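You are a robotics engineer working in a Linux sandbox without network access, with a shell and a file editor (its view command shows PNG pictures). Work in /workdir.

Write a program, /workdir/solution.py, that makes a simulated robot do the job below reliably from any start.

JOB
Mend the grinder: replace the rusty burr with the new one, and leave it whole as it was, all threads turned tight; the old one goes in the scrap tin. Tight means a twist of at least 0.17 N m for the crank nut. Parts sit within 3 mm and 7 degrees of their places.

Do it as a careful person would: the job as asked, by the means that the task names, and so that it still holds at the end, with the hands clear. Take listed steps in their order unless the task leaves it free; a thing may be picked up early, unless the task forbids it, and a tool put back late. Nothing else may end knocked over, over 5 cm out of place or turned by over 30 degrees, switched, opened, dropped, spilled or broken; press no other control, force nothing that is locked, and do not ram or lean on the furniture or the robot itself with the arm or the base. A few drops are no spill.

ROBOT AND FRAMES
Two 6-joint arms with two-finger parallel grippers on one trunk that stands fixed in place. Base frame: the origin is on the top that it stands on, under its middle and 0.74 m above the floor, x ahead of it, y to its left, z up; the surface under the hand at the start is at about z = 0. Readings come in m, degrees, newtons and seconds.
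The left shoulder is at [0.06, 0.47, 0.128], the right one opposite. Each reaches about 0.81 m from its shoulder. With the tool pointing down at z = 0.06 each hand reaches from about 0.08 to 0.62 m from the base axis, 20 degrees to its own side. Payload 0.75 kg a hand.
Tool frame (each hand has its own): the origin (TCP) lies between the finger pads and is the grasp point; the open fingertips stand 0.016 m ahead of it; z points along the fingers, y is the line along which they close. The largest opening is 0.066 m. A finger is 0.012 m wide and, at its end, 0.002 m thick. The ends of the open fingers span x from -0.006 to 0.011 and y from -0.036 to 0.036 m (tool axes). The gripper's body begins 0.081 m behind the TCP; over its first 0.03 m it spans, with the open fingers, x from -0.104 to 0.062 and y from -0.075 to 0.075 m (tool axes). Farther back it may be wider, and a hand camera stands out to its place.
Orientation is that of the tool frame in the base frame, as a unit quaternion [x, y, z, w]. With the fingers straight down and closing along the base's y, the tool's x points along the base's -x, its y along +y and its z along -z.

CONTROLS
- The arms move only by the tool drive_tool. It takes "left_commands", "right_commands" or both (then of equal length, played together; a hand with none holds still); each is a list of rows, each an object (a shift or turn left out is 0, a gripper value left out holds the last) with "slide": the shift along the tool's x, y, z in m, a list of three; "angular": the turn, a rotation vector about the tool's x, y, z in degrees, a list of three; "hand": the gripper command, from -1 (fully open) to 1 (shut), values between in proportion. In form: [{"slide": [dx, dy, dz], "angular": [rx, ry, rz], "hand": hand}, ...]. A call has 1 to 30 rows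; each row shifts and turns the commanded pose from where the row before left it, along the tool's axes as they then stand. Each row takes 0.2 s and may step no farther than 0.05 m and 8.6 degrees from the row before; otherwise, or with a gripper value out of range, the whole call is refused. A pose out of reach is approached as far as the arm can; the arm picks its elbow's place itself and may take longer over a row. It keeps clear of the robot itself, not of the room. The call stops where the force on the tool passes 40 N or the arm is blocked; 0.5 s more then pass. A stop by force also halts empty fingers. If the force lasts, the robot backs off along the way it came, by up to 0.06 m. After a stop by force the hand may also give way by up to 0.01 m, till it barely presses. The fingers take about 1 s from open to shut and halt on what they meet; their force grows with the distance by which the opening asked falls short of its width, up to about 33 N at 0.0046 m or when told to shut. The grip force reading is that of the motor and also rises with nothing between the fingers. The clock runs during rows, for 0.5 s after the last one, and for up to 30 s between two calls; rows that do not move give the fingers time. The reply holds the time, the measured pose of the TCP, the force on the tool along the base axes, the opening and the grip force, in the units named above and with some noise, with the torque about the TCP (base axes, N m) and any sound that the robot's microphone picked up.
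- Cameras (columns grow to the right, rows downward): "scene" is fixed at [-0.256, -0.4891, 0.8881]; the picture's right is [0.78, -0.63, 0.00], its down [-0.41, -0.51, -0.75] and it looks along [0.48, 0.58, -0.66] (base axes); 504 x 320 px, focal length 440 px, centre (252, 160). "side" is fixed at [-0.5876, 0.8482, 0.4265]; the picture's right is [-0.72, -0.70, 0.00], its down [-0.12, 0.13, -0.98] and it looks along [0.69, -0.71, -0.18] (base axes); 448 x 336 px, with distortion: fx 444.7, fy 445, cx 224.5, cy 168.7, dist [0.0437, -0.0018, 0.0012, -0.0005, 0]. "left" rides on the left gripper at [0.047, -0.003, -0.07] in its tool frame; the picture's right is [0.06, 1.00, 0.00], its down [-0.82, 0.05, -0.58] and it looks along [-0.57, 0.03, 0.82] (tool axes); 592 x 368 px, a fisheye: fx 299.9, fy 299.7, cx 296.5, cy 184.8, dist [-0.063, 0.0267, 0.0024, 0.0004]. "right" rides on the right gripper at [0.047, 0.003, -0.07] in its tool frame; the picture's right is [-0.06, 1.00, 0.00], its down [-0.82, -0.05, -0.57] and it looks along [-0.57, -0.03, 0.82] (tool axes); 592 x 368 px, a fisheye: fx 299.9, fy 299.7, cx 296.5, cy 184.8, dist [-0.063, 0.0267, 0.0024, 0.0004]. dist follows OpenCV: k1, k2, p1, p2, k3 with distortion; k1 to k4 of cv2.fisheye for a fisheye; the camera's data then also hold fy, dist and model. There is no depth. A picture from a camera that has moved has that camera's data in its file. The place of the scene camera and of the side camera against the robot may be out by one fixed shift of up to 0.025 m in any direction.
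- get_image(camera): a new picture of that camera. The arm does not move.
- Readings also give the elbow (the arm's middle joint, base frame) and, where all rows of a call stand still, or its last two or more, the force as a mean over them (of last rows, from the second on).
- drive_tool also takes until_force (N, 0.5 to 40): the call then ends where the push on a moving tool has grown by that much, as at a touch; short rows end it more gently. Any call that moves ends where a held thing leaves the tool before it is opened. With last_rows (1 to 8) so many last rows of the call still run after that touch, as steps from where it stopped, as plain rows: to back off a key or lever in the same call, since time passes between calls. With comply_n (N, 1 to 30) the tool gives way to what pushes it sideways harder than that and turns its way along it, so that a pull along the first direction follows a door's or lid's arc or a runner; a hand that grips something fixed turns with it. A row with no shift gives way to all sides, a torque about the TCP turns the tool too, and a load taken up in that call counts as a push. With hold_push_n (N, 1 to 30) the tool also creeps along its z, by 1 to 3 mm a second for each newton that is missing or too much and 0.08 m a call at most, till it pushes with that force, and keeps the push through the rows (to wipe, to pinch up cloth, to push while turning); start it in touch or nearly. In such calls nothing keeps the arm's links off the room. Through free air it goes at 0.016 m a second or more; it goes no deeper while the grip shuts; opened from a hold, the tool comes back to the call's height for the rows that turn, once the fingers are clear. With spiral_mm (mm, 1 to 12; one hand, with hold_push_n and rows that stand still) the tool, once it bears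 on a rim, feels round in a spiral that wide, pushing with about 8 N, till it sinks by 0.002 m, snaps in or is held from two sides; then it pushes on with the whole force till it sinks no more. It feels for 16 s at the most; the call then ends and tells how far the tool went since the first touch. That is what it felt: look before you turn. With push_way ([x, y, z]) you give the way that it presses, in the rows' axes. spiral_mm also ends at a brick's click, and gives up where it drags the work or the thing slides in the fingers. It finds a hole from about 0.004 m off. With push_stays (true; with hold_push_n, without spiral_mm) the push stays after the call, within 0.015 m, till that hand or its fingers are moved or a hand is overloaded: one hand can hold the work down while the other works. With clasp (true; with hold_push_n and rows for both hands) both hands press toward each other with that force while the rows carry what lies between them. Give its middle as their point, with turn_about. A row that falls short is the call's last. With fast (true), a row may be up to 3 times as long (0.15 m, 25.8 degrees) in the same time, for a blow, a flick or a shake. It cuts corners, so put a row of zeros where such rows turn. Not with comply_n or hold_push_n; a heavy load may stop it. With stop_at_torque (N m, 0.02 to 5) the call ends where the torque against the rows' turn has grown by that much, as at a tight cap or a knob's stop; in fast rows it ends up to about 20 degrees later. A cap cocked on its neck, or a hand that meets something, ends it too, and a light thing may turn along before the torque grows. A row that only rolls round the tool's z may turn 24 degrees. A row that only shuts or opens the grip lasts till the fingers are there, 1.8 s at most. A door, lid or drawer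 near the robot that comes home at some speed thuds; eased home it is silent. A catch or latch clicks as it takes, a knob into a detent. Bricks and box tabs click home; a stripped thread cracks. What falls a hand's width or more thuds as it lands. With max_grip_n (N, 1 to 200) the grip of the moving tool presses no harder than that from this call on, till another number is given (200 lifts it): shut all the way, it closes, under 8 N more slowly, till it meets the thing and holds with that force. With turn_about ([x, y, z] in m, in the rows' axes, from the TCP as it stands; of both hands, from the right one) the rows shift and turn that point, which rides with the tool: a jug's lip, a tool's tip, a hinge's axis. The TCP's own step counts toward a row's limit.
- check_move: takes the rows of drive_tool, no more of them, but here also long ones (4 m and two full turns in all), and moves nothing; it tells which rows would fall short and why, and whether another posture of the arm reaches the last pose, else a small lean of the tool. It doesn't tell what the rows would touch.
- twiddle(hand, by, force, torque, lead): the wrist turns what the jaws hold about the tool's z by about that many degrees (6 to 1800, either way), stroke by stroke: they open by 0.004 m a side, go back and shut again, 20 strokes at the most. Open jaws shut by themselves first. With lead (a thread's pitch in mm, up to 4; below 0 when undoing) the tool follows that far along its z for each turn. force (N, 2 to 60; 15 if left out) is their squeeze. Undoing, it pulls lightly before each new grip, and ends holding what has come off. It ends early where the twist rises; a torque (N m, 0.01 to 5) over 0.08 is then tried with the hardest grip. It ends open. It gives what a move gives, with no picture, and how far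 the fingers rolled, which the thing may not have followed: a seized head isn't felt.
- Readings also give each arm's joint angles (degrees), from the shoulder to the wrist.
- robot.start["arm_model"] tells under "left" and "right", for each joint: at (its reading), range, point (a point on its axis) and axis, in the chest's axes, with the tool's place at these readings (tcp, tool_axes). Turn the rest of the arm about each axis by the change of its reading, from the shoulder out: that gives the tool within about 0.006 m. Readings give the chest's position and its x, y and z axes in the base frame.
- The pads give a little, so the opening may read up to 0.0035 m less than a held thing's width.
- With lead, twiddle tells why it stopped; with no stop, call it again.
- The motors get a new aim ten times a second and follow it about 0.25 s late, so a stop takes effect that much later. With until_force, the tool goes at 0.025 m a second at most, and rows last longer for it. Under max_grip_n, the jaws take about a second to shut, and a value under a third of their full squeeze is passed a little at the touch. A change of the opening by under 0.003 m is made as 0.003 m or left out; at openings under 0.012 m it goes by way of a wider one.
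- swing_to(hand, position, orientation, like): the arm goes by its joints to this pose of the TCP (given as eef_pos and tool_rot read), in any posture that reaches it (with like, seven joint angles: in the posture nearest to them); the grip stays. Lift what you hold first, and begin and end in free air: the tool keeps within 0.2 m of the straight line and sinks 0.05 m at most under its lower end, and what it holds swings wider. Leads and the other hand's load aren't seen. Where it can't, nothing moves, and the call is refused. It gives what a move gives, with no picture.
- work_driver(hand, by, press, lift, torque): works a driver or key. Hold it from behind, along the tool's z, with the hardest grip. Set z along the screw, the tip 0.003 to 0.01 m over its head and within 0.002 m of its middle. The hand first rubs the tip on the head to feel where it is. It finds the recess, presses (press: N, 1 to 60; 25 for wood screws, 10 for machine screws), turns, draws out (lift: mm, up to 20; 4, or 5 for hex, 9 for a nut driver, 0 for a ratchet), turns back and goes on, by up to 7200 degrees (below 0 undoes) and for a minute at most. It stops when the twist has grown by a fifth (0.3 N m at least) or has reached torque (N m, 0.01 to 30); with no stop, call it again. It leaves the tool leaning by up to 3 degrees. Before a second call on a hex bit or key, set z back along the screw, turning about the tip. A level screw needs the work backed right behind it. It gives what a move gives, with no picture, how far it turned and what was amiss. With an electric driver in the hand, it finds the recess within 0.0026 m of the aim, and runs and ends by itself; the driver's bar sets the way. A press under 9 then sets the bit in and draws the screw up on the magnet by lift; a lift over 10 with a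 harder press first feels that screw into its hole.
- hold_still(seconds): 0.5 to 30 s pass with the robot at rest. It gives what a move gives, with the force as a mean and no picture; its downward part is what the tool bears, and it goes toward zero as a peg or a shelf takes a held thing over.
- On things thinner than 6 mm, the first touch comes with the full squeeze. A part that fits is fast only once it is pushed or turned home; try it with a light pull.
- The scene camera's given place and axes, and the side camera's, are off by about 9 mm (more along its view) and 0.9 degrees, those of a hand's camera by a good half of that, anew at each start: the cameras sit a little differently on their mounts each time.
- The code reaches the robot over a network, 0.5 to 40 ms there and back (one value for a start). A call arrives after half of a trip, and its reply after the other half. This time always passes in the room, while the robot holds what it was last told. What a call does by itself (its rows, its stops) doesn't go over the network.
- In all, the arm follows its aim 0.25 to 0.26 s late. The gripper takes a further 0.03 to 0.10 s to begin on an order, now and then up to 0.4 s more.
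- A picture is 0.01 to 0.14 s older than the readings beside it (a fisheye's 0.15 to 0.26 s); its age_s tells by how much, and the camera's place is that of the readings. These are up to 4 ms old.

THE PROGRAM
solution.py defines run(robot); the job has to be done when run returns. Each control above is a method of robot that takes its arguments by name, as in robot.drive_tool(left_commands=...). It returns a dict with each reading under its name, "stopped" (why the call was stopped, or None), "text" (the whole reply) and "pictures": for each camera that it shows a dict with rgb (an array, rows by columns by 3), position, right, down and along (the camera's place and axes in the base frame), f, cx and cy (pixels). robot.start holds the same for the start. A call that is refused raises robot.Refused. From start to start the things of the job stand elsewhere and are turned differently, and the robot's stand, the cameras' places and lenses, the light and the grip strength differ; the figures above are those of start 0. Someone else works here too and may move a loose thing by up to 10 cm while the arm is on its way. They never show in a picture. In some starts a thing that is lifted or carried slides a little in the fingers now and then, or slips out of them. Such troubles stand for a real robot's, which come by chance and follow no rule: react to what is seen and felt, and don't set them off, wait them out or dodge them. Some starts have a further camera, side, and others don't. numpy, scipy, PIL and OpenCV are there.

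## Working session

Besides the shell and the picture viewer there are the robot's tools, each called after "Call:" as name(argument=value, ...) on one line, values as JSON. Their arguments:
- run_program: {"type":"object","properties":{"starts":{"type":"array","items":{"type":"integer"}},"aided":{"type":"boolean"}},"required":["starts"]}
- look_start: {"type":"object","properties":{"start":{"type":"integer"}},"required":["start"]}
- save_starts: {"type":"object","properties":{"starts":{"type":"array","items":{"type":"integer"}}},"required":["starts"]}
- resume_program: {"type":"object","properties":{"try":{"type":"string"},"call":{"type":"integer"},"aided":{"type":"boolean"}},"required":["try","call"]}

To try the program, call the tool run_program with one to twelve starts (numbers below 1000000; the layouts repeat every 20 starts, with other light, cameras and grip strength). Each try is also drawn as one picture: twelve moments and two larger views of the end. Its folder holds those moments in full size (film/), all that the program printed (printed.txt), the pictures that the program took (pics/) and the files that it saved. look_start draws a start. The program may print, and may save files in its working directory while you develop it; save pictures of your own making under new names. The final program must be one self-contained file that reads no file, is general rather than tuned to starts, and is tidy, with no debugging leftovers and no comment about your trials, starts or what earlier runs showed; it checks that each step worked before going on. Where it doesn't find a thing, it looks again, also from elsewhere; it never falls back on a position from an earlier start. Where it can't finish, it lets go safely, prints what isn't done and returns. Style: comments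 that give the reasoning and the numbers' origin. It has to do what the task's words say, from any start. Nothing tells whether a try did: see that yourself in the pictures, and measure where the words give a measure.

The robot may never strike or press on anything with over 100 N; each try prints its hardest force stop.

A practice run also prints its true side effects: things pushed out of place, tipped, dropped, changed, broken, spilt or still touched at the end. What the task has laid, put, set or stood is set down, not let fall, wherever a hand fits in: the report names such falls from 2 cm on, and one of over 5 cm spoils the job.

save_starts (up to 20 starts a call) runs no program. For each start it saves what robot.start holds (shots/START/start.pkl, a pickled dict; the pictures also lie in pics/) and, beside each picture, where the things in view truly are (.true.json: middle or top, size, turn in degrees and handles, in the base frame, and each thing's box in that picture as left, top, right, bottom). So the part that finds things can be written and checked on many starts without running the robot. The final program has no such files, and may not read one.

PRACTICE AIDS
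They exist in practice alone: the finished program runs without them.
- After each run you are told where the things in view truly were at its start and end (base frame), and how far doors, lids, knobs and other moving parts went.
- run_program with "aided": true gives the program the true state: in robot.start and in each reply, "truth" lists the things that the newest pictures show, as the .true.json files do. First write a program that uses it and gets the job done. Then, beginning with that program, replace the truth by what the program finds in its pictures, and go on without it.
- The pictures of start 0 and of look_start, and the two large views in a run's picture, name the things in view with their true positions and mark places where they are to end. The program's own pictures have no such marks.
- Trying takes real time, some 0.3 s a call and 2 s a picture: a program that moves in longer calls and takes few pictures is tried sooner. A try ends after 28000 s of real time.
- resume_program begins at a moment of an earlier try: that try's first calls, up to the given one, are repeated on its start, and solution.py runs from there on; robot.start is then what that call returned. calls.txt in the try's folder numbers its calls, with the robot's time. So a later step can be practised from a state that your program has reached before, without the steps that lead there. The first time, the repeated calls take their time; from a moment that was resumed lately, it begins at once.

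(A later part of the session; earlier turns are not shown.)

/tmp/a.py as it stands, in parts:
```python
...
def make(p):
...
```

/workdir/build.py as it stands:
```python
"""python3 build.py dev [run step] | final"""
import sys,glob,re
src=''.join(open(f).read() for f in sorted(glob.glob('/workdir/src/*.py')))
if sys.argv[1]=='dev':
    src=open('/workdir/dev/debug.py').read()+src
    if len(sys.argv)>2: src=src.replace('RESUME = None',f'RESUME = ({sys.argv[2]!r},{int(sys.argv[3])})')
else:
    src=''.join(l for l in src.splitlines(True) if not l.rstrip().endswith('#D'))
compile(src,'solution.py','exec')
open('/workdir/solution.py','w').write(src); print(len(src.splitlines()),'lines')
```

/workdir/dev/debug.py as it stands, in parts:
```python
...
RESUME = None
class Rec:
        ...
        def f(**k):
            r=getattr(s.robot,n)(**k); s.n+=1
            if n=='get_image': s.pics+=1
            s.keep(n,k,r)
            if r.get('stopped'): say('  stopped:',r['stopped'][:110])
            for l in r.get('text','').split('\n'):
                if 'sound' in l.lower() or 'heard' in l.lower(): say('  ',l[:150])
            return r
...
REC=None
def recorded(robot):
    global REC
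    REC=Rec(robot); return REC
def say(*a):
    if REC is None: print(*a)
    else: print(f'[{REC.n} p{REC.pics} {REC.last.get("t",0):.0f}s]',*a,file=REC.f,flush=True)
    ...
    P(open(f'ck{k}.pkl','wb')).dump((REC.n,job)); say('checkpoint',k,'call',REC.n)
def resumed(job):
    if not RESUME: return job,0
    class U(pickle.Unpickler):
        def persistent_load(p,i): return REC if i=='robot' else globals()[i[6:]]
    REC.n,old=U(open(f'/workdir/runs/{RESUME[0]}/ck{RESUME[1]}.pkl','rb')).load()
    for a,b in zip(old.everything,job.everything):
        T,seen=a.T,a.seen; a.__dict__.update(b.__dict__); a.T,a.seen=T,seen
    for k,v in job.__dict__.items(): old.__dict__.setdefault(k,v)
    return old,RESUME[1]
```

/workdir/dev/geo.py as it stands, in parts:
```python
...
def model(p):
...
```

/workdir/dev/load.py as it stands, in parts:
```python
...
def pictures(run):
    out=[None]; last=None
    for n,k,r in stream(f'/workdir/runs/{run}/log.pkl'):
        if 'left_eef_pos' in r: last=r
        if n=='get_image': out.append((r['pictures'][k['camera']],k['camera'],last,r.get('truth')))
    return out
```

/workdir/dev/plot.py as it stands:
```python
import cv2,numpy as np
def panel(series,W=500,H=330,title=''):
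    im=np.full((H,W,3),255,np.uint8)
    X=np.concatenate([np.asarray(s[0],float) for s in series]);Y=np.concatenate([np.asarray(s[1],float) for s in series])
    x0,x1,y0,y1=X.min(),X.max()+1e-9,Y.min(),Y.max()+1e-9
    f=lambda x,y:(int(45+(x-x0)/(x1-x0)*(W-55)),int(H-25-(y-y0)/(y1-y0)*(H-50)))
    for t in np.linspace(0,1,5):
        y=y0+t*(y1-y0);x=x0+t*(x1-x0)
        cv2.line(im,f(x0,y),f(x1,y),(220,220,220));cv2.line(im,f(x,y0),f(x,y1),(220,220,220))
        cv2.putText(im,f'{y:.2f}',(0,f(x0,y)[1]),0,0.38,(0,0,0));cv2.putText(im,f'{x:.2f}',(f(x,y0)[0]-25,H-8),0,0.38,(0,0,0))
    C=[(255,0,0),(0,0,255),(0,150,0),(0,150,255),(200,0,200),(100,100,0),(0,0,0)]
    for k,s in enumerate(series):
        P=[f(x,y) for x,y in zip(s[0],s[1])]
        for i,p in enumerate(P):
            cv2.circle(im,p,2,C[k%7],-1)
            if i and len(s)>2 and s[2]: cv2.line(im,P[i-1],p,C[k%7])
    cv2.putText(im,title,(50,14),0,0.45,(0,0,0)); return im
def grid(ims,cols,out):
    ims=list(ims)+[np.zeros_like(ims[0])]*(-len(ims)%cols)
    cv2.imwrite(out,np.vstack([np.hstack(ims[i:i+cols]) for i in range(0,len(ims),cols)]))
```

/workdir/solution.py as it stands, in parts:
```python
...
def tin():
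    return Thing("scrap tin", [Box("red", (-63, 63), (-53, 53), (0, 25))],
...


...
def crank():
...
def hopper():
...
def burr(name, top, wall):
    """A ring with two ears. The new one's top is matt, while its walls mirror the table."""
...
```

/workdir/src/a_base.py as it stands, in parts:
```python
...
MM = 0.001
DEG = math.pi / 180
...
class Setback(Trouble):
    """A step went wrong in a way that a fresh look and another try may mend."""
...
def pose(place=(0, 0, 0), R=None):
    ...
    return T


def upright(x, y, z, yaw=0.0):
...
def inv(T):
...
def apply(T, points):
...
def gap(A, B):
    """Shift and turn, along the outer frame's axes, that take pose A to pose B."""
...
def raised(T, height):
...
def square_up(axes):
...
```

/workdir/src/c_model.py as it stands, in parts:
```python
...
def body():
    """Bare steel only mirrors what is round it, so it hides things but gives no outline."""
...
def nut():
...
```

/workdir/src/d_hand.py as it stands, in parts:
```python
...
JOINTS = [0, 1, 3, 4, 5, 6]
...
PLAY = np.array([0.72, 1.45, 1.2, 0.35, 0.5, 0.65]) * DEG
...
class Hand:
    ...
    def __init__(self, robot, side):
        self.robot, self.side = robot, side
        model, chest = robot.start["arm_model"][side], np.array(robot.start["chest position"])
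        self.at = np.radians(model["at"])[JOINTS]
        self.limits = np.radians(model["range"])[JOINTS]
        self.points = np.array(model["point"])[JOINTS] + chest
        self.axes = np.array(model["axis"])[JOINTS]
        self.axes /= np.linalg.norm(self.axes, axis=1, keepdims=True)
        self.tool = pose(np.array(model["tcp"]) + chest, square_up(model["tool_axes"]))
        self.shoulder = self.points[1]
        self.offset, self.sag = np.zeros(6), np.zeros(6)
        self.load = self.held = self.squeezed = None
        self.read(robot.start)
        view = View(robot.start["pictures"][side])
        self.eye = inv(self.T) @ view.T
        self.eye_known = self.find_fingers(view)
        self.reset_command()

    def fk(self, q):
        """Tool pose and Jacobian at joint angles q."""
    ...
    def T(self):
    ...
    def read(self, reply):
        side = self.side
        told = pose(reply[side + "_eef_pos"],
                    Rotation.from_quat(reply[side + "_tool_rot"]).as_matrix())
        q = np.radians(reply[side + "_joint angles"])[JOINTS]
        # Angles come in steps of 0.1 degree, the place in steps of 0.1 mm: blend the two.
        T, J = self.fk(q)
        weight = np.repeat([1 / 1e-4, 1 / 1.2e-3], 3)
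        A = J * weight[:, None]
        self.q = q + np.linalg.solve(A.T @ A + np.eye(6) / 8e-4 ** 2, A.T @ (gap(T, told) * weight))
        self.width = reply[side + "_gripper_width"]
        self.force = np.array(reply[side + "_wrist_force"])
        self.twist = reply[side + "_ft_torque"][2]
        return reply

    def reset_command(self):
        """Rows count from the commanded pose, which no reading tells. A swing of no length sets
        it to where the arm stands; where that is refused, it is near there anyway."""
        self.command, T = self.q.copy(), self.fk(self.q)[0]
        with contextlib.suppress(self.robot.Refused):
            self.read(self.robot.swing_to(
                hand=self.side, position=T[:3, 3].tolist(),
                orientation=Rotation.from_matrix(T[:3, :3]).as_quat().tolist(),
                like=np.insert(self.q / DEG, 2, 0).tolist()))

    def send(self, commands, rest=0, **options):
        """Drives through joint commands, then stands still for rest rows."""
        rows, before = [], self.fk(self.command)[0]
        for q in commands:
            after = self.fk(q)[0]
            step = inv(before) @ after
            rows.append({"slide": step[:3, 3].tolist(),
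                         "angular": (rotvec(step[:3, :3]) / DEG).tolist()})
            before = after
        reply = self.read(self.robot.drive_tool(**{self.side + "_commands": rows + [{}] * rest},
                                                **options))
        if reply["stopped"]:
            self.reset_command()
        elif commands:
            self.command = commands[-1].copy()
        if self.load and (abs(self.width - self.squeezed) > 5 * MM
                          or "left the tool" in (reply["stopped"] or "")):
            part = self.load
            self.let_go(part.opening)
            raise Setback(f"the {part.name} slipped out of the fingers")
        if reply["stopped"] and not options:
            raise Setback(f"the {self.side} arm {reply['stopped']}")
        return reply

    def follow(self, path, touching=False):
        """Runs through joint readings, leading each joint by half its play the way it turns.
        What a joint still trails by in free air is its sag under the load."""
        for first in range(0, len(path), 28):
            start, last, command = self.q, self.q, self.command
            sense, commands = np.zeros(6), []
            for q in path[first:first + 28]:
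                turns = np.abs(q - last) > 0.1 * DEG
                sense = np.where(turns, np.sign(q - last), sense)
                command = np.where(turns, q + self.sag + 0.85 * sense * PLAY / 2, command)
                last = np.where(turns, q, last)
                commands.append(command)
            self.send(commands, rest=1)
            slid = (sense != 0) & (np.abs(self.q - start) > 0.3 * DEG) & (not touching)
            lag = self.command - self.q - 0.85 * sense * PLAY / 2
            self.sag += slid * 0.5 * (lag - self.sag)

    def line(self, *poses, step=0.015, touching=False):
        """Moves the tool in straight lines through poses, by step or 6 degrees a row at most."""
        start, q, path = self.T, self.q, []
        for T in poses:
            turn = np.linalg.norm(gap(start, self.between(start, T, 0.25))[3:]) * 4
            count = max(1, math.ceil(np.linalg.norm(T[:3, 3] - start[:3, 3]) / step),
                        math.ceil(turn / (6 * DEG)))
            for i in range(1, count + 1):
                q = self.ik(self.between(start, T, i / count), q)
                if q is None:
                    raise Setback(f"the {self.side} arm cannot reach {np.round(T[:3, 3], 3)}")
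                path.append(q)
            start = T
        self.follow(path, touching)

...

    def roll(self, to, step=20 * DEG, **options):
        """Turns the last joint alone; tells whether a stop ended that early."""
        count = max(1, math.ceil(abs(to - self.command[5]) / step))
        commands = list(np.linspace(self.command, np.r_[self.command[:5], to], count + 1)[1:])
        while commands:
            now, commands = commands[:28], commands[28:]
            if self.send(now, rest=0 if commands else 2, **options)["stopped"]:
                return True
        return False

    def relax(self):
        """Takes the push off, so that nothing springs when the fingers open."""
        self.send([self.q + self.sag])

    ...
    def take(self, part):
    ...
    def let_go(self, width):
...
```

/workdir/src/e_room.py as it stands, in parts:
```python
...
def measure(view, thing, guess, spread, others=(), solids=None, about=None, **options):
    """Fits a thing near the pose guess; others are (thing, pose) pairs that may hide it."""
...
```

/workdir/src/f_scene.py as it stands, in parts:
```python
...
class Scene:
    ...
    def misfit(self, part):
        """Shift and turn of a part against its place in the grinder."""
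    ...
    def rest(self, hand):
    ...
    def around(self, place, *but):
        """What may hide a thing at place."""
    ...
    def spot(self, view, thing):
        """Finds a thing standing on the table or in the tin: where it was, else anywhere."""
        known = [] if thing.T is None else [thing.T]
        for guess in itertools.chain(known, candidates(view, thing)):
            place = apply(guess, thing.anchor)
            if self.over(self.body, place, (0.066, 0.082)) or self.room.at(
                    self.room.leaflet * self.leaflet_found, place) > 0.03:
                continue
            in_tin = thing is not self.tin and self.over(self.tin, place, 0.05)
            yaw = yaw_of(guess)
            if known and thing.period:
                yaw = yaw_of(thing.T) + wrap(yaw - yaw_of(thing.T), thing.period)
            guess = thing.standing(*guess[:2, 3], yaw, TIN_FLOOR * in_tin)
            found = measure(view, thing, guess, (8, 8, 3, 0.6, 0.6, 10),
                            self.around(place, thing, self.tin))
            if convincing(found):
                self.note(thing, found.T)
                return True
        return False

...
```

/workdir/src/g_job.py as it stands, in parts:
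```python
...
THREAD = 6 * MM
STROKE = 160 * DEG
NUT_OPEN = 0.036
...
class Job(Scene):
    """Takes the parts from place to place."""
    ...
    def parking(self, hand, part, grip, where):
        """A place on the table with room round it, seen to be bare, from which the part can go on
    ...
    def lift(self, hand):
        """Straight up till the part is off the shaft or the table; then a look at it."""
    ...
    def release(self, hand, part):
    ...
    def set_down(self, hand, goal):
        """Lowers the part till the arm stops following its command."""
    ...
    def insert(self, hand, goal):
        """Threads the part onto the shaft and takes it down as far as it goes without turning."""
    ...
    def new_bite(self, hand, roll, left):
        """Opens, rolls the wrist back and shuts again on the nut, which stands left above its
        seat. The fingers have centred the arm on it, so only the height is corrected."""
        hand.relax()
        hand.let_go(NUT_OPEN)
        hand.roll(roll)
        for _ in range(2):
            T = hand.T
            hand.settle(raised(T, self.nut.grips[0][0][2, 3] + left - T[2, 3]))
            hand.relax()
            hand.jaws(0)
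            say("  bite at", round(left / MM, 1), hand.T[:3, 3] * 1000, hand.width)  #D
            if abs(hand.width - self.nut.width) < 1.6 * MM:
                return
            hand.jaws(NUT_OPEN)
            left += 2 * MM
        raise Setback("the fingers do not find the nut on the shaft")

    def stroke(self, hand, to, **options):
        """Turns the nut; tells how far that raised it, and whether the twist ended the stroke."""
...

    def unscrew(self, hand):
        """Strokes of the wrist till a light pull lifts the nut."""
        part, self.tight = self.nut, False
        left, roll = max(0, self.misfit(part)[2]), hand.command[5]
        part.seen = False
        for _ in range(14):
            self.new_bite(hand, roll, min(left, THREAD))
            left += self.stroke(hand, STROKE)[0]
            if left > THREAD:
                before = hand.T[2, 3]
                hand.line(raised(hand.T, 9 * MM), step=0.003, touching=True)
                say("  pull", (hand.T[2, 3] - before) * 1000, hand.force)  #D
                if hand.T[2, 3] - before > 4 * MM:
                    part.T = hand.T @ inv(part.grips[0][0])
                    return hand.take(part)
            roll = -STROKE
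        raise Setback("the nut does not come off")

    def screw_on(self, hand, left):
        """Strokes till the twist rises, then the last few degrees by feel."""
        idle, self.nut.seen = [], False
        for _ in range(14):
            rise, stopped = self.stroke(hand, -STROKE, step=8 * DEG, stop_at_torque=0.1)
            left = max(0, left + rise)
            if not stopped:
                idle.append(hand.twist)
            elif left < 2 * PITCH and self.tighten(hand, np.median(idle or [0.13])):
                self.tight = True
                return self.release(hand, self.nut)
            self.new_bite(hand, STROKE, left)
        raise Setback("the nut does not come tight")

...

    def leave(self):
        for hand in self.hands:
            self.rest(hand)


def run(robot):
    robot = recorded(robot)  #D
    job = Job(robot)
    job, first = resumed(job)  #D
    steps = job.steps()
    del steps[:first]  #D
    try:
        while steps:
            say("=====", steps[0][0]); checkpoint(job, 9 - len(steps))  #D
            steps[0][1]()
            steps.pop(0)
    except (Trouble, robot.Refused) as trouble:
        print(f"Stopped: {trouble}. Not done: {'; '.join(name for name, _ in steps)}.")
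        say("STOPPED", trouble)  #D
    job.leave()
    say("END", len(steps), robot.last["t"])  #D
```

```bash
cd /workdir && cat > dev/ed.py <<'EOF'
def sub(path, old, new, count=1):
    path='/workdir/src/'+path
    s=open(path).read(); assert old in s, (path, old); open(path,'w').write(s.replace(old,new,count))
def between(path, a, b, new):
    path='/workdir/src/'+path
    s=open(path).read(); i=s.index(a); j=s.index(b,i+1) if b else len(s); open(path,'w').write(s[:i]+new+s[j:])
A,B,C,D,E,F,G='a_base.py','b_vision.py','c_model.py','d_hand.py','e_room.py','f_scene.py','g_job.py'
EOF
python3 - <<'EOF'
import sys; sys.path.insert(0,'/workdir/dev')
from ed import *
between(D,'        self.at = np.radians(model["at"])[JOINTS]','        self.shoulder =','''        self.tool = pose(np.array(model["tcp"]) + chest, square_up(model["tool_axes"]))
        self.points, axes = np.array(model["point"])[JOINTS] + chest, np.array(model["axis"])[JOINTS]
        # The arms mirror each other. Here the last joint of both counts the way a nut is undone.
        self.signs = np.r_[np.ones(5), -np.sign(axes[5] @ self.tool[:3, 2])]
        self.axes = axes * (self.signs / np.linalg.norm(axes, axis=1))[:, None]
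        self.at = np.radians(model["at"])[JOINTS] * self.signs
''')
sub(D,'q = np.radians(reply[side + "_joint angles"])[JOINTS]','q = np.radians(reply[side + "_joint angles"])[JOINTS] * self.signs')
sub(D,'like=np.insert(self.q / DEG, 2, 0)','like=np.insert(self.q * self.signs / DEG, 2, 0)')
between(D,'    def send(self','        if self.load and','''    def rows(self, commands):
        """The rows from joint command to joint command, cut where they would be too long."""
        last = self.command
        for q in commands:
            step = gap(np.eye(4), inv(self.fk(last)[0]) @ self.fk(q)[0])
            rolls = np.array_equal(q[:5], last[:5])
            count = math.ceil(max(1, np.linalg.norm(step[:3]) / 0.045,
                                  np.linalg.norm(step[3:]) / ((20 if rolls else 8) * DEG)))
            poses = [self.fk(between)[0] for between in np.linspace(last, q, count + 1)]
            for before, after in zip(poses, poses[1:]):
                step = gap(np.eye(4), inv(before) @ after)
                yield {"slide": step[:3].tolist(), "angular": (step[3:] / DEG).tolist()}
            last = q

    def send(self, commands, rest=0, **options):
        """Drives through joint commands and stands still for rest rows. Tells if it was stopped."""
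        rows, stopped = list(self.rows(commands)) + [{}] * rest, None
        while rows and not stopped:
            call, rows = {self.side + "_commands": rows[:30]}, rows[30:]
            stopped = self.read(self.robot.drive_tool(**call, **options))["stopped"]
        self.command = commands[-1].copy()
        if stopped:
            self.reset_command()
''')
between(D,'        if self.load and (abs','    def line(self','''        if self.load and (abs(self.width - self.squeezed) > 5 * MM
                          or "left the tool" in (stopped or "")):
            part = self.load
            self.let_go(part.opening)
            raise Setback(f"the {part.name} slipped out of the fingers")
        if stopped and not (options and "torque" in stopped):
            raise Setback(f"the {self.side} arm {stopped}")
        return bool(stopped)

    def follow(self, path, touching=False):
        """Runs through joint readings, leading each joint by half its play the way it turns.
        What a joint still trails by in free air is its sag under the load."""
        for piece in np.array_split(np.array(path), math.ceil(len(path) / 27)):
            start, last, command = self.q, self.q, self.command
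            sense, commands = np.zeros(6), []
            for q in piece:
                turns = np.abs(q - last) > 0.1 * DEG
                sense = np.where(turns, np.sign(q - last), sense)
                command = np.where(turns, q + self.sag + 0.85 * sense * PLAY / 2, command)
                last = np.where(turns, q, last)
                commands.append(command)
            self.send(commands, rest=1)
            slid = (sense != 0) & (np.abs(self.q - start) > 0.3 * DEG) & (not touching)
            lag = self.command - self.q - 0.85 * sense * PLAY / 2
            self.sag += slid * 0.5 * (lag - self.sag)

''')
between(D,'    def roll(self','    def relax','''    def roll(self, to, step=20 * DEG, **options):
        """Turns the last joint alone; tells whether a stop ended that early."""
        angles = np.linspace(self.command[5], to, 2 + int(abs(to - self.command[5]) / step))
        return self.send([np.r_[self.command[:5], angle] for angle in angles[1:]], 2, **options)

''')
between(G,'    def unscrew(self','    def screw_on','''    def unscrew(self, hand):
        """A short wrench to break the nut loose, then long strokes till a light pull lifts it.
        On a nut that is still fast the fingers would walk off, so the twist ends a long stroke."""
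        part, self.tight = self.nut, False
        left, roll, fast = max(0, self.misfit(part)[2]), hand.command[5], True
        part.seen = False
        for _ in range(14):
            self.new_bite(hand, roll, min(left, THREAD))
            if fast:
                self.stroke(hand, roll + 24 * DEG, step=6 * DEG)
            rise, fast = self.stroke(hand, STROKE, step=12 * DEG, stop_at_torque=0.12)
            left += rise
            if left > THREAD:
                before = hand.T[2, 3]
                hand.line(raised(hand.T, 9 * MM), step=0.003, touching=True)
                say("  pull", (hand.T[2, 3] - before) * 1000, hand.force)  #D
                if hand.T[2, 3] - before > 4 * MM:
                    part.T = hand.T @ inv(part.grips[0][0])
                    return hand.take(part)
            roll = 0 if fast else -STROKE
        raise Setback("the nut does not come off")

''')
sub(G,'''        hand.let_go(NUT_OPEN)
        hand.roll(roll)
''','''        hand.let_go(NUT_OPEN)
        if (np.abs(apply(inv(self.body.T), hand.T[:3, 3])[:2]).max() > 5 * MM
                or hand.T[2, 3] < self.nut.grips[0][0][2, 3] - 5 * MM):
            raise Setback("the fingers have strayed from the nut")
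        hand.roll(roll)
''')
between(G,'    def leave(self):','def run(robot)','''    def leave(self):
        """Whatever is still held goes onto the table, and the hands go clear."""
        for hand in self.hands:
            for _ in range(3):
                try:
                    if hand.load:
                        self.lift(hand)
                        self.set_down(hand, self.parking(hand, hand.load, inv(hand.held), "table"))
                    self.rest(hand)
                    break
                except (Trouble, hand.robot.Refused) as trouble:
                    print(f"The {hand.side} hand is not clear yet: {trouble}.")


''')
sub(F,'''            found = measure(view, thing, guess, (8, 8, 3, 0.6, 0.6, 10),
                            self.around(place, thing, self.tin))
''','''            found = max((measure(view, thing, guess @ upright(0, 0, 0, turn * DEG), (8, 8, 3, 0.6, 0.6, 10),
                                 self.around(place, thing, self.tin))
                         for turn in ((0, 90) if thing is self.tin else (0,))), key=lambda f: f.share)
''')
EOF
python3 build.py dev
```

```text
1773 lines
```

Call:
run_program(starts=[1,7,12], aided=true)

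```text
start 1: the program ran to its end; ended at 811 s after 528 calls; force stops 0; side effects: none; picture: runs/019_start1/film.png
truly, at the start (base frame, m): new burr middle [0.094, 0.205, 0.011], turned 87.0 degrees; grinder hopper middle [0.245, 0.1, 0.138], turned -90.0 degrees; grinder crank middle [0.245, 0.058, 0.189], turned -90.0 degrees; crank nut middle [0.245, 0.1, 0.188], turned -90.0 degrees; rusty burr middle [0.245, 0.1, 0.108], turned -90.0 degrees; scrap tin top [0.185, -0.201, 0.004], turned -82.0 degrees; grinder drawer middle [0.227, 0.1, 0.028], slid to 0.0 (shut 0.0, open 0.065); leaflet middle [0.522, 0.113, 0.133], turned -80.0 degrees; scrap tin middle [0.185, -0.201, 0.013], turned -82.0 degrees
truly, at the end (base frame, m): new burr middle [0.245, 0.1, 0.108], turned 90.0 degrees; grinder hopper middle [0.245, 0.099, 0.138], turned -90.0 degrees; grinder crank middle [0.245, 0.058, 0.189], turned -90.0 degrees; crank nut middle [0.245, 0.1, 0.189], turned -14.0 degrees; rusty burr middle [0.19, -0.217, 0.015], turned -107.0 degrees; scrap tin top [0.185, -0.201, 0.004], turned -82.0 degrees; scrap tin middle [0.185, -0.201, 0.013], turned -82.0 degrees
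truly, parts that move: grinder drawer slides from 0 (shut) to 65 (open) mm: 0 at the start, 0 to 0 on the way, 0 at the end
Trying again: the tin has been moved.
Trying again: the crank has been moved.

start 7: the program ran to its end; ended at 807 s after 539 calls; force stops 0; side effects: none; picture: runs/019_start7/film.png
truly, at the start (base frame, m): new burr middle [0.385, 0.011, 0.011], turned -174.0 degrees; grinder hopper middle [0.245, -0.05, 0.138], turned -90.0 degrees; grinder crank middle [0.245, -0.092, 0.189], turned -90.0 degrees; crank nut middle [0.245, -0.05, 0.188], turned -90.0 degrees; rusty burr middle [0.245, -0.05, 0.108], turned -90.0 degrees; scrap tin top [0.388, -0.254, 0.004], turned -89.0 degrees; scrap tin middle [0.388, -0.254, 0.013], turned -89.0 degrees; grinder drawer middle [0.227, -0.05, 0.028], slid to 0.0 (shut 0.0, open 0.065)
truly, at the end (base frame, m): new burr middle [0.245, -0.05, 0.108], turned -89.0 degrees; grinder hopper middle [0.245, -0.05, 0.138], turned -91.0 degrees; grinder crank middle [0.245, -0.092, 0.189], turned -90.0 degrees; crank nut middle [0.245, -0.05, 0.189], turned -16.0 degrees; rusty burr middle [0.388, -0.253, 0.015], turned -150.0 degrees; scrap tin top [0.388, -0.254, 0.004], turned -89.0 degrees; scrap tin middle [0.388, -0.254, 0.013], turned -89.0 degrees
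truly, parts that move: grinder drawer slides from 0 (shut) to 65 (open) mm: 0 at the start, 0 to 0 on the way, 0 at the end

start 12: the program ran to its end; ended at 841 s after 582 calls; force stops 0; side effects: none; picture: runs/019_start12/film.png
truly, at the start (base frame, m): new burr middle [0.205, 0.163, 0.011], turned -80.0 degrees; grinder hopper middle [0.295, 0.0, 0.138], turned -90.0 degrees; grinder crank middle [0.295, -0.042, 0.189], turned -90.0 degrees; crank nut middle [0.295, 0.0, 0.188], turned -90.0 degrees; rusty burr middle [0.295, 0.0, 0.108], turned -90.0 degrees; scrap tin top [0.24, -0.174, 0.004], turned -77.0 degrees; grinder drawer middle [0.277, 0.0, 0.028], slid to 0.0 (shut 0.0, open 0.065); scrap tin middle [0.24, -0.174, 0.013], turned -77.0 degrees
truly, at the end (base frame, m): new burr middle [0.295, 0.0, 0.108], turned -89.0 degrees; grinder hopper middle [0.295, 0.0, 0.138], turned -89.0 degrees; grinder crank middle [0.295, -0.042, 0.189], turned -90.0 degrees; crank nut middle [0.295, 0.0, 0.189], turned -11.0 degrees; rusty burr middle [0.238, -0.174, 0.015], turned -120.0 degrees; scrap tin top [0.24, -0.174, 0.004], turned -77.0 degrees; scrap tin middle [0.24, -0.174, 0.013], turned -77.0 degrees
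truly, parts that move: grinder drawer slides from 0 (shut) to 65 (open) mm: 0 at the start, 0 to 0 on the way, 0 at the end
Trying again: the fingers have strayed from the nut.
Trying again: the fingers have strayed from the nut.
```

```bash
cd /workdir && for s in 1 7; do echo == $s; sed -n '/screw the crank nut/,$p' runs/019_start$s/out.txt | grep -v creep| cut -c1-200 | tail -16; done; echo; grep -v creep runs/019_start12/out.txt | sed -n '/take the crank nut off/,/take the crank off/p;/screw the crank nut/,$p' | cut -c1-200
```

```text
== 1
[454 p60 692s]   bite at 3.8 [241.92 102.62 203.94] 0.023
[456 p60 703s]   stroke 159 -159 0.13 0.023
[467 p60 715s]   bite at 2.9 [241.81 103.1  203.1 ] 0.0238
[469 p60 725s]   stroke 160 -159 0.03 0.0238
[478 p60 735s]   bite at 2.0 [241.68 103.23 200.37] 0.0238
[480 p60 746s]   stroke 160 -159 0.12 0.0238
[493 p60 759s]   bite at 1.1 [241.53 104.47 200.05] 0.0234
[495 p60 770s]   stroke 160 -160 0.13 0.0234
[508 p60 784s]   bite at 0.2 [241.53 105.58 201.61] 0.0238
[509 p60 788s]   stopped: stopped in row 11 (left hand): the torque grew by the amount asked; the commanded pose is now the measured one
[510 p60 789s]   stroke 160 91 0.0 0.0238
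[518 p60 796s]   bite at 0.0 [240.51 104.53 199.12] 0.023
[521 p60 800s]   tight 0.12 [0.13 0.2  0.26] 0.023
[527 p61 806s]   calibrate left [-0.32  0.18  0.02  0.26  0.63  0.1 ] 0.89 257
[527 p61 806s]   mounted crank nut [-0.05  1.05  0.22 -0.39 -0.55  0.  ] 0.88 at [241.5 102.9 188.2] yaw 0.9 tilt 0.7 | truth@527 [245. 100. 189.] yaw 76.0 tilt 0
[528 p61 811s] END 0 810.9
== 7
[489 p58 700s]   bite at 3.8 [248.2  -51.3  202.38] 0.0234
[491 p58 712s]   stroke 160 -159 0.12 0.0234
[496 p58 720s]   bite at 2.9 [248.66 -50.58 201.55] 0.0238
[498 p58 730s]   stroke 160 -160 0.15 0.0238
[503 p58 738s]   bite at 2.0 [249.01 -50.37 200.55] 0.0236
[505 p58 748s]   stroke 160 -159 0.12 0.0234
[510 p58 756s]   bite at 1.1 [248.46 -50.94 199.73] 0.0234
[512 p58 767s]   stroke 160 -159 0.09 0.0234
[517 p58 775s]   bite at 0.3 [248.25 -50.75 198.91] 0.0238
[518 p58 779s]   stopped: stopped in row 13 (right hand): the torque grew by the amount asked; the commanded pose is now the measured on
[519 p58 780s]   stroke 160 72 0.0 0.0238
[524 p58 786s]   bite at 0.0 [249.34 -50.3  198.39] 0.0236
[532 p58 795s]   tight 0.12 [-0.09  0.1   0.09  0.14  0.19  0.21  0.2   0.27] 0.0232
[538 p59 802s]   calibrate right [-0.19  0.02  0.65 -0.18  0.57 -0.38] 0.97 248
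[538 p59 802s]   mounted crank nut [-0.39 -0.58  0.23  0.14  0.27  0.  ] 0.9 at [249.4 -50.5 188.2] yaw -0.2 tilt 0.3 | truth@538 [245. -50. 189.] yaw 74.0 tilt 0
[539 p59 807s] END 0 806.9

[33 p10 59s] ===== take the crank nut off
[33 p10 59s] checkpoint 1 call 33
[33 p10 59s] plan crank nut table right 3.87 turn 60 lean 0 park
[37 p11 68s] parking crank nut [ 0.37 -0.18] -17
[41 p12 73s]   calibrate right [-0.97 -1.68 -0.2  -0.37  0.57  0.21] 0.97 292
[44 p13 76s]   calibrate right [ 0.09 -0.2   0.02 -0.21  0.09  0.26] 0.92 273
[52 p13 82s]   at grip [-0.5   0.02  0.5   0.09 -0.25 -0.08]
[65 p13 93s]   bite at 0.0 [293.21  -2.59 200.41] 0.0238
[66 p13 94s]   stroke -2 22 -0.1 0.0238
[67 p13 98s]   stroke 22 160 -0.09 0.0238
[72 p13 105s]   bite at 0.4 [292.57  -4.11 203.03] 0.0234
[73 p13 112s]   stroke -159 160 -0.08 0.0232
[82 p13 122s]   bite at 1.3 [292.71  -3.47 204.33] 0.0236
[83 p13 128s]   stroke -160 160 -0.11 0.0236
[89 p13 137s]   bite at 2.2 [292.78  -3.49 201.82] 0.0238
[90 p13 143s]   stroke -160 160 -0.14 0.0238
[101 p13 155s]   bite at 3.0 [292.66  -3.81 206.96] 0.0232
[102 p13 161s]   stroke -160 160 -0.12 0.0232
[114 p13 174s]   bite at 3.9 [292.84  -3.11 204.97] 0.0238
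[115 p13 180s]   stroke -160 159 -0.06 0.0236
[125 p13 192s]   bite at 4.8 [293.03  -1.78 207.74] 0.0236
[126 p13 201s]   stroke -160 160 -0.05 0.0232
[139 p13 214s]   bite at 5.7 [293.18  -1.92 205.27] 0.0232
[140 p13 220s]   stroke -160 160 -0.06 0.0232
[141 p13 222s]   pull 10.032748851763529 [ -6.4 -12.3  -4.7]
[145 p14 224s]   weigh crank nut [-1.26  0.08 -0.23  0.07  0.76 -0.05] 0.92 36
[149 p15 235s]   weigh crank nut [-0.27  0.01  0.28  0.03 -0.42 -0.01] 1.0 39
[152 p15 240s]   down [ 0.95  1.33 -1.4  -0.05 -0.26  0.32] 6 [ 0.3 -1.1 12.1]
[158 p16 246s]   note crank nut at [ 373.4 -178.4    4.8] yaw 43.6 tilt 0.0 | truth@158 [ 375. -175.    7.] yaw 55.0 tilt 0
[158 p16 246s] ===== take the crank off
[402 p49 557s] ===== screw the crank nut tight
[402 p49 557s] checkpoint 8 call 402
[402 p49 557s] plan crank nut seat right 0.9 turn -45 lean 0 direct
[406 p50 565s]   note crank nut at [ 373.2 -177.5    6.4] yaw 43.6 tilt 0.0 | truth@406 [ 375. -175.    7.] yaw 55.0 tilt 0
[409 p51 569s]   note crank nut at [ 373.4 -177.4    5.9] yaw 43.6 tilt 0.0 | truth@409 [ 375. -175.    7.] yaw 55.0 tilt 0
[414 p51 574s]   at grip [-0.4   0.13 -0.55  0.17  0.2  -0.22]
[418 p52 578s]   weigh crank nut [ 0.71  1.29 -0.02 -0.01 -0.48 -0.83] 1.0 39
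[422 p53 588s]   calibrate right [-0.94 -0.34  0.44 -0.09  0.78  0.33] 0.91 224
[422 p53 588s]   weigh crank nut [ 0.21 -0.09 -0.29  0.03  0.16  0.06] 1.0 39
[430 p53 595s]   over gate [ 0.54  0.43 12.75 -0.48  0.3  -0.09] at [294.3  -2.5 200.8] yaw 89.3 tilt 0.6 | truth@430 [296.   0. 202.] yaw 99.0 tilt 2
[433 p53 600s]     wiggle 0.8 0 [ 0.39  0.49 12.49  0.31 -0.24  0.01] [ -6.5 -12.2  -4. ]
[434 p53 603s]     wiggle 0.8 3 [ 0.53  1.    7.01 -0.11 -0.09  1.32] [0.6 2.2 0.8]
[437 p53 605s]   home [ 0.15  0.82  5.43 -0.16  0.13  0.01] at [294.   -2.  193.4] yaw 89.4 tilt 0.2 | truth@437 [295.   0. 194.] yaw 93.0 tilt 0
[438 p53 610s]   stroke -17 -160 0.1 0.0234
[449 p53 622s]   bite at 5.6 [293.37  -1.73 204.06] 0.0238
[451 p53 634s]   stroke 160 -160 0.12 0.0238
[460 p53 644s]   bite at 4.7 [294.53  -1.53 200.05] 0.0234
[462 p53 658s]   stroke 159 -160 0.08 0.0232
[475 p53 672s]   bite at 3.8 [293.72  -1.56 199.46] 0.0234
[477 p53 682s]   stroke 158 -160 0.12 0.0232
[484 p53 690s]   bite at 2.9 [294.1   -1.32 204.93] 0.0238
[486 p53 704s]   stroke 159 -160 0.11 0.0238
[494 p53 714s]   bite at 2.1 [295.52  -0.48 205.23] 0.0232
[496 p53 728s]   stroke 159 -160 0.08 0.0232
[503 p53 737s]   bite at 1.2 [295.76   0.21 205.91] 0.0232
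[505 p53 750s]   stroke 159 -161 0.1 0.0228
[507 p53 752s] SETBACK the fingers have strayed from the nut
[514 p54 764s]   calibrate right [ 0.31 -0.49  0.64 -0.21  0.33 -0.03] 0.94 265
[514 p54 764s]   mounted crank nut [-0.78  0.38  0.21 -0.58  0.01  0.  ] 0.94 at [292.8  -2.7 188.2] yaw -0.6 tilt 0.6 | truth@514 [295.   0. 189.] yaw 197.0 tilt 0
[514 p54 764s] plan crank nut seat right 1.79 turn 60 lean 0 direct
[517 p55 767s]   calibrate right [ 0.15  0.02  0.16 -0.22  0.31  0.08] 0.94 291
[520 p56 769s]   calibrate right [-0.67  0.13 -0.12 -0.32  0.26  0.15] 0.93 272
[522 p56 772s]   at grip [ 0.28 -0.24  1.12 -0.31  0.25  0.12]
[527 p56 778s]   bite at 0.2 [293.39  -1.77 197.49] 0.0236
[528 p56 782s]   stopped: stopped in row 17 (right hand): the torque grew by the amount asked; the commanded pose is now the measured on
[529 p56 783s]   stroke 159 41 0.02 0.0232
[531 p56 785s] SETBACK the fingers have strayed from the nut
[537 p57 791s]   calibrate right [ 1.23  0.28 -0.47  0.03 -0.56 -0.01] 0.87 271
[537 p57 791s]   mounted crank nut [-0.92  0.22 -0.22 -0.27 -1.06  0.  ] 0.94 at [292.5  -2.9 187.8] yaw -0.6 tilt 1.1 | truth@537 [295.   0. 189.] yaw 87.0 tilt 0
[537 p57 791s] plan crank nut seat right 1.71 turn 60 lean 0 direct
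[541 p58 796s]   calibrate right [-0.8  -0.67  0.27 -0.21  0.49 -0.14] 0.94 280
[544 p59 799s]   calibrate right [-0.54  0.44  0.18 -0.14  0.26  0.11] 0.93 272
[554 p59 808s]   at grip [ 0.97 -0.45  3.09  0.35 -0.55 -0.01]
[564 p59 817s]   bite at 0.0 [292.55  -2.69 199.81] 0.0232
[565 p59 818s]   stopped: stopped in row 3 (right hand): the torque grew by the amount asked; the commanded pose is now the measured one
[566 p59 819s]   stroke 160 156 0.02 0.0232
[571 p59 825s]   bite at 0.0 [292.34  -2.31 198.39] 0.0234
[575 p59 830s]   tight 0.13 [0.07 0.07 0.25 0.25] 0.0232
[581 p60 836s]   calibrate right [ 0.35 -0.49  0.07 -0.25  0.16 -0.05] 0.93 269
[581 p60 836s]   mounted crank nut [-1.    0.12  0.29 -0.21 -0.43  0.  ] 0.9 at [292.5  -3.  188.3] yaw -0.6 tilt 0.5 | truth@581 [295.   0. 189.] yaw 79.0 tilt 0
[582 p60 841s] END 0 841.1
```

```bash
cd /workdir && ls runs/015_start0 runs/014_start0; tail -60 runs/015_start0/out.txt | cut -c1-200; python3 - <<'EOF'
import sys; sys.path.insert(0,'/workdir/dev')
from load import *
P=pictures('019_start1')
for t in P[-1][3]: print(t)
EOF
```

```text
runs/014_start0:
calls.txt
ck_empty.pkl
film
film.png
log.pkl
out.txt
pics
printed.txt
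solution.py

runs/015_start0:
calls.txt
ck_nut_down.pkl
ck_nut_on.pkl
film
film.png
log.pkl
out.txt
pics
printed.txt
solution.py
[93] truth [('crank nut', ([0.245, 0.1, 0.193], -116.0, 0))]
[98] stroke [ 0.87  2.05  0.24 -0.15 -0.17] -159.0 0.0238 [-1.4  1.8  0.5] 0.13 
[99] truth [('crank nut', ([0.245, 0.1, 0.192], -75.0, 0))]
[104] stroke [ 0.01  2.64 -0.35 -0.02  0.15] -158.9 0.0236 [ 1.5 -4.   2.9] 0.09 
[105] truth [('crank nut', ([0.245, 0.1, 0.191], -33.0, 0))]
[110] stroke [ 0.7   2.18 -1.23 -0.03 -0.11] -159.3 0.0232 [ 1.3 -3.4  0.9] 0.1 
[111] truth [('crank nut', ([0.245, 0.1, 0.19], 7.0, 0))]
[117] stroke [ 0.37  2.59 -1.72  0.11 -0.07] -159.2 0.0238 [-0.9  1.8  0. ] 0.1 
[118] truth [('crank nut', ([0.245, 0.1, 0.189], 48.0, 0))]
[124] stroke [ 0.69  2.82 -2.42  0.04 -0.07] -110.1 0.0232 [-0.6  2.2 -0.4] -0.36 stopped in row 7 (left hand): the torque grew by the amount asked; the commanded pose is now the measured one
[125] truth [('crank nut', ([0.245, 0.1, 0.188], 143.0, 0))]
[125] CHECKPOINT nut_down
[129] step [ 0.67  2.6  -2.34 -0.03  0.  ] 59.6 0.0238 [-1.4  1.1  0. ] 0.39 
[130] step [ 0.46  2.61 -2.38  0.02  0.04] 57.5 0.0238 [-1.   1.8 -0.4] 0.38 
[131] step [ 0.7   2.57 -2.36 -0.08 -0.01] 55.8 0.0238 [ 0.7 -2.2  3. ] 0.35 
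[132] step [ 0.46  2.58 -2.36  0.01  0.09] 53.3 0.0238 [-1.3  2.5 -0.5] 0.37 
[133] step [ 0.66  2.47 -2.37 -0.08  0.07] 51.5 0.0238 [ 1.2 -2.9  3.8] 0.29 
[134] step [ 0.56  2.59 -2.36 -0.01  0.07] 49.5 0.0238 [-1.5  2.6 -0.2] 0.27 
[135] step [ 0.66  2.49 -2.39 -0.06  0.08] 47.4 0.0238 [ 1.1 -3.4  4.8] 0.26 
[136] step [ 0.46  2.51 -2.4  -0.08  0.11] 45.2 0.0236 [-1.7  1.7 -0.5] 0.23 
[137] step [ 0.55  2.43 -2.4  -0.11  0.09] 43.2 0.0234 [ 1.1 -4.1  3.8] 0.2 
[138] step [ 0.42  2.49 -2.41 -0.07  0.19] 41.3 0.0234 [-1.2  2.  -0.5] 0.24 
[139] truth [('crank nut', ([0.245, 0.1, 0.188], 140.0, 0))]
[140] step [ 0.64  2.41 -2.38 -0.13  0.08] 39.2 0.0232 [ 1.2 -4.3  4.6] 0.26 
[141] step [ 0.36  2.5  -2.41 -0.07  0.19] 37.3 0.0232 [-1.2  2.2  0.5] 0.31 
[142] step [ 0.24  2.53 -2.37 -0.09  0.19] 35.6 0.0232 [ 0.8 -3.3  3.6] 0.4 
[143] step [ 0.14  2.62 -2.38 -0.07  0.18] 33.8 0.0232 [ 0.9 -4.2  3.5] 0.41 
[144] step [-0.15  2.71 -2.35 -0.01  0.21] 31.6 0.0232 [ 1.1 -3.2  0.8] 0.4 
[145] step [-0.24  2.78 -2.34 -0.    0.25] 30.0 0.0232 [-0.9 -3.7  0.7] 0.41 
[146] step [-0.34  2.8  -2.37  0.02  0.29] 27.8 0.0232 [-2.1 -0.7  1.9] 0.49 
[147] step [-0.49  2.87 -2.35  0.03  0.21] 25.7 0.0232 [-2.   1.9  0.7] 0.44 
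[148] step [-0.77  3.07 -2.34  0.11  0.23] 23.8 0.0232 [-3.3  2.2  0.6] 0.47 
[149] step [-1.01  3.4  -2.38  0.24  0.32] 21.5 0.0234 [-3.5  3.7 -0.9] 0.42 
[150] truth [('crank nut', ([0.245, 0.1, 0.188], 133.0, 0))]
[151] step [-1.2   3.61 -2.37  0.32  0.33] 19.7 0.0236 [-2.9  2.7  0.4] 0.47 
[152] step [-1.39  3.9  -2.44  0.41  0.34] 17.7 0.0236 [-3.   4.3  0.6] 0.4 
[153] step [-1.61  4.23 -2.51  0.47  0.35] 15.5 0.0236 [-2.   0.9  4.2] 0.44 
[154] step [-1.69  4.6  -2.42  0.51  0.37] 13.6 0.0236 [-0.9 -2.7  5.1] 0.29 
[155] step [-1.93  5.06 -2.47  0.64  0.28] 11.4 0.0234 [-4.   3.7  1.6] 0.26 
[156] step [-2.03  5.44 -2.36  0.72  0.3 ] 9.5 0.0232 [-3.6  4.8  1.8] 0.25 
[157] step [-2.09  5.82 -2.33  0.81  0.27] 7.4 0.023 [-4.8  6.3  1.1] 0.3 
[158] step [-2.11  6.14 -2.14  0.88  0.26] 5.6 0.023 [-3.7  5.9  0.6] 0.36 
[159] step [-2.2   6.54 -2.25  0.98  0.38] 3.6 0.0229 [-4.7  7.6  0.9] 0.36 
[160] step [-2.19  6.72 -2.43  1.02  0.41] 1.7 0.0229 [-2.3  2.4  6.8] 0.38 
[161] truth [('crank nut', ([0.245, 0.1, 0.188], 131.0, 0))]
[162] back [-2.28  6.71 -2.43  1.03  0.41] 1.8 0.0229 [-3.7  5.3  3.1] -0.2 
[163] back [-2.17  6.51 -2.45  0.96  0.39] 4.0 0.0229 [-3.2  5.6  2. ] -0.33 
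[164] back [-2.3   6.4  -2.53  1.    0.26] 5.8 0.0229 [-2.3  4.6  2.5] -0.38 
[165] back [-2.67  6.6  -2.52  1.09  0.28] 8.2 0.0227 [-3.2  7.4  3. ] -0.29 
[166] back [-3.07  6.63 -2.52  1.16  0.38] 9.8 0.0227 [-5.4 12.7  0.5] -0.34 
[167] back [-3.48  6.75 -2.44  1.25  0.43] 12.0 0.0225 [-3.4  7.2  1.9] -0.24 
[168] back [-3.84  7.05 -2.33  1.33  0.24] 14.1 0.0223 [-2.   5.7  3.8] -0.3 
[169] back [-4.41  7.21 -2.31  1.39  0.3 ] 16.2 0.022 [-3.7  7.9  4. ] -0.28 
[170] back [-4.5   7.14 -2.32  1.4   0.27] 17.8 0.022 [-3.7  7.3  4.5] -0.3 
[171] back [-4.87  7.21 -2.33  1.45  0.28] 19.8 0.0218 [-3.1  6.4  4.9] -0.34 
[172] back [-5.25  7.17 -2.33  1.47  0.34] 21.6 0.0218 [-5.2  9.4  1.2] -0.34 
[173] back [-5.53  7.   -2.25  1.47  0.36] 23.5 0.0218 [-4.5  9.   3.5] -0.37 
[174] back [-5.74  6.88 -2.23  1.47  0.2 ] 26.2 0.0218 [-5.2 12.  -0.3] -0.33 
[175] back [-5.76  6.59 -2.31  1.43  0.27] 28.0 0.0218 [-4.5  7.6  3.6] -0.34 
[176] truth [('crank nut', ([0.245, 0.1, 0.188], 140.0, 0))]
{'name': 'new burr', 'centre': [0.245, 0.1, 0.108], 'size': [0.064, 0.05, 0.022], 'yaw': 90.0, 'tilt': 0, 'foot_top_z': [0.097, 0.119]}
{'name': 'grinder hopper', 'centre': [0.245, 0.099, 0.138], 'size': [0.101, 0.101, 0.062], 'yaw': -90.0, 'tilt': 0, 'foot_top_z': [0.107, 0.169]}
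{'name': 'grinder crank', 'centre': [0.245, 0.058, 0.189], 'size': [0.106, 0.026, 0.04], 'yaw': -90.0, 'tilt': 0, 'foot_top_z': [0.169, 0.209]}
{'name': 'crank nut', 'centre': [0.245, 0.1, 0.189], 'size': [0.025, 0.025, 0.014], 'yaw': -14.0, 'tilt': 0, 'foot_top_z': [0.182, 0.196]}
{'name': 'rusty burr', 'centre': [0.19, -0.217, 0.015], 'size': [0.064, 0.05, 0.022], 'yaw': -107.0, 'tilt': 0, 'foot_top_z': [0.004, 0.026]}
{'name': 'scrap tin', 'top': [0.185, -0.201, 0.004], 'size': [0.124, 0.104], 'yaw': -82.0}
{'name': 'grinder drawer', 'centre': [0.227, 0.1, 0.028], 'handles': [[0.178, 0.1, 0.034]], 'moves': 'slides', 'axis': [-1.0, 0.0, 0.0], 'now': 0.0, 'shut_open': [0.0, 0.065]}
{'name': 'leaflet', 'centre': [0.522, 0.113, 0.133], 'size': [0.42, 0.193, 0.265], 'yaw': -80.0, 'tilt': 0, 'foot_top_z': [0.0, 0.265]}
{'name': 'scrap tin', 'centre': [0.185, -0.201, 0.013], 'size': [0.13, 0.11, 0.025], 'yaw': -82.0, 'tilt': 0, 'foot_top_z': [0.0, 0.025]}
```

```bash
cd /workdir && python3 - <<'EOF'
s=open('dev/debug.py').read()
i=s.index('def resumed(job):')
s=s[:i]+'''def resumed(make):
    if not RESUME: return make(),0
    class U(pickle.Unpickler):
        def persistent_load(p,i): return REC if i=='robot' else globals()[i[6:]]
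    REC.n,old=U(open(f'/workdir/runs/{RESUME[0]}/ck{RESUME[1]}.pkl','rb')).load()
    for a,b in zip(old.everything,[body(),tin(),nut(),crank(),hopper(),burr("rusty burr", "rust", "rust"), burr("new burr", "steel", "mirror")]):
        T,seen=a.T,a.seen; a.__dict__.update(b.__dict__); a.T,a.seen=T,seen
    return old,RESUME[1]
'''
open('dev/debug.py','w').write(s)
s=open('src/g_job.py').read()
s=s.replace('''    job = Job(robot)
    job, first = resumed(job)  #D
''','''    job = Job(robot)  #F
    job, first = resumed(lambda: Job(robot))  #D
''')
open('src/g_job.py','w').write(s)
s=open('build.py').read()
s=s.replace("    src=open('/workdir/dev/debug.py').read()+src\n","    src=open('/workdir/dev/debug.py').read()+''.join(l for l in src.splitlines(True) if not l.rstrip().endswith('#F'))\n")
s=s.replace("endswith('#D'))\n","endswith('#D')).replace('  #F\\n','\\n')\n")
open('build.py','w').write(s)
EOF
python3 build.py dev 019_start1 8 && cat >> solution.py <<'EOF'

def run(robot):
    robot = recorded(robot)
    job, _ = resumed(None)
    h = job.hands[0]; h.read(robot.start); h.reset_command()
    def truth():
        r = robot.get_image(camera="left")
        return [(t["yaw"], t["centre"][2], t["tilt"]) for t in r["truth"] if t["name"] in ("crank nut", "grinder crank")]
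    say(truth())
    for sign, n, step in ((1, 7, 3), (1, 7, 3), (1, 5, 6), (-1, 5, 6), (-1, 7, 3), (-1, 7, 3), (-1, 7, 3), (-1, 7, 3), (-1,7,3)):
        job.new_bite(h, 0, 0)
        for i in range(n):
            h.roll(h.command[5] + sign * step * DEG)
            say(sign, round(h.q[5] / DEG, 1), h.twist, h.width, truth())
    job.release(h, job.nut)
EOF
sed -n '518,524p' runs/019_start1/calls.txt | cut -c1-150
```

```text
1771 lines
518 796.5 s drive_tool
519 797.6 s drive_tool
520 798.8 s drive_tool
521 799.9 s drive_tool
522 800.6 s drive_tool
523 802.0 s drive_tool
524 803.7 s drive_tool
```

Call:
resume_program(try="019_start1", call=521, aided=true)

```text
start 1: the program crashed; ended at 840 s after 59 calls; force stops 0; side effects: none; picture: runs/020_start1/film.png
truly, at the start (base frame, m): new burr middle [0.094, 0.205, 0.011], turned 87.0 degrees; grinder hopper middle [0.245, 0.1, 0.138], turned -90.0 degrees; grinder crank middle [0.245, 0.058, 0.189], turned -90.0 degrees; crank nut middle [0.245, 0.1, 0.188], turned -90.0 degrees; rusty burr middle [0.245, 0.1, 0.108], turned -90.0 degrees; scrap tin top [0.185, -0.201, 0.004], turned -82.0 degrees; grinder drawer middle [0.227, 0.1, 0.028], slid to 0.0 (shut 0.0, open 0.065); leaflet middle [0.522, 0.113, 0.133], turned -80.0 degrees; scrap tin middle [0.185, -0.201, 0.013], turned -82.0 degrees
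truly, at the end (base frame, m): new burr middle [0.245, 0.1, 0.108], turned 90.0 degrees; grinder hopper middle [0.245, 0.099, 0.138], turned -90.0 degrees; grinder crank middle [0.245, 0.058, 0.189], turned -90.0 degrees; crank nut middle [0.245, 0.1, 0.189], turned 44.0 degrees; rusty burr middle [0.19, -0.217, 0.015], turned -107.0 degrees; scrap tin top [0.185, -0.201, 0.004], turned -82.0 degrees; grinder drawer middle [0.227, 0.1, 0.028], slid to 0.0 (shut 0.0, open 0.065); leaflet middle [0.522, 0.113, 0.133], turned -80.0 degrees; scrap tin middle [0.185, -0.201, 0.013], turned -82.0 degrees
truly, parts that move: grinder drawer slides from 0 (shut) to 65 (open) mm: 0 at the start, 0 to 0 on the way, 0 at the end
Traceback (most recent call last):
  File "solution.py", line 1782, in run
    job.new_bite(h, 0, 0)
    ~~~~~~~~~~~~^^^^^^^^^
  File "solution.py", line 1610, in new_bite
    raise Setback("the fingers have strayed from the nut")
<run_path>.Setback: the fingers have strayed from the nut
```

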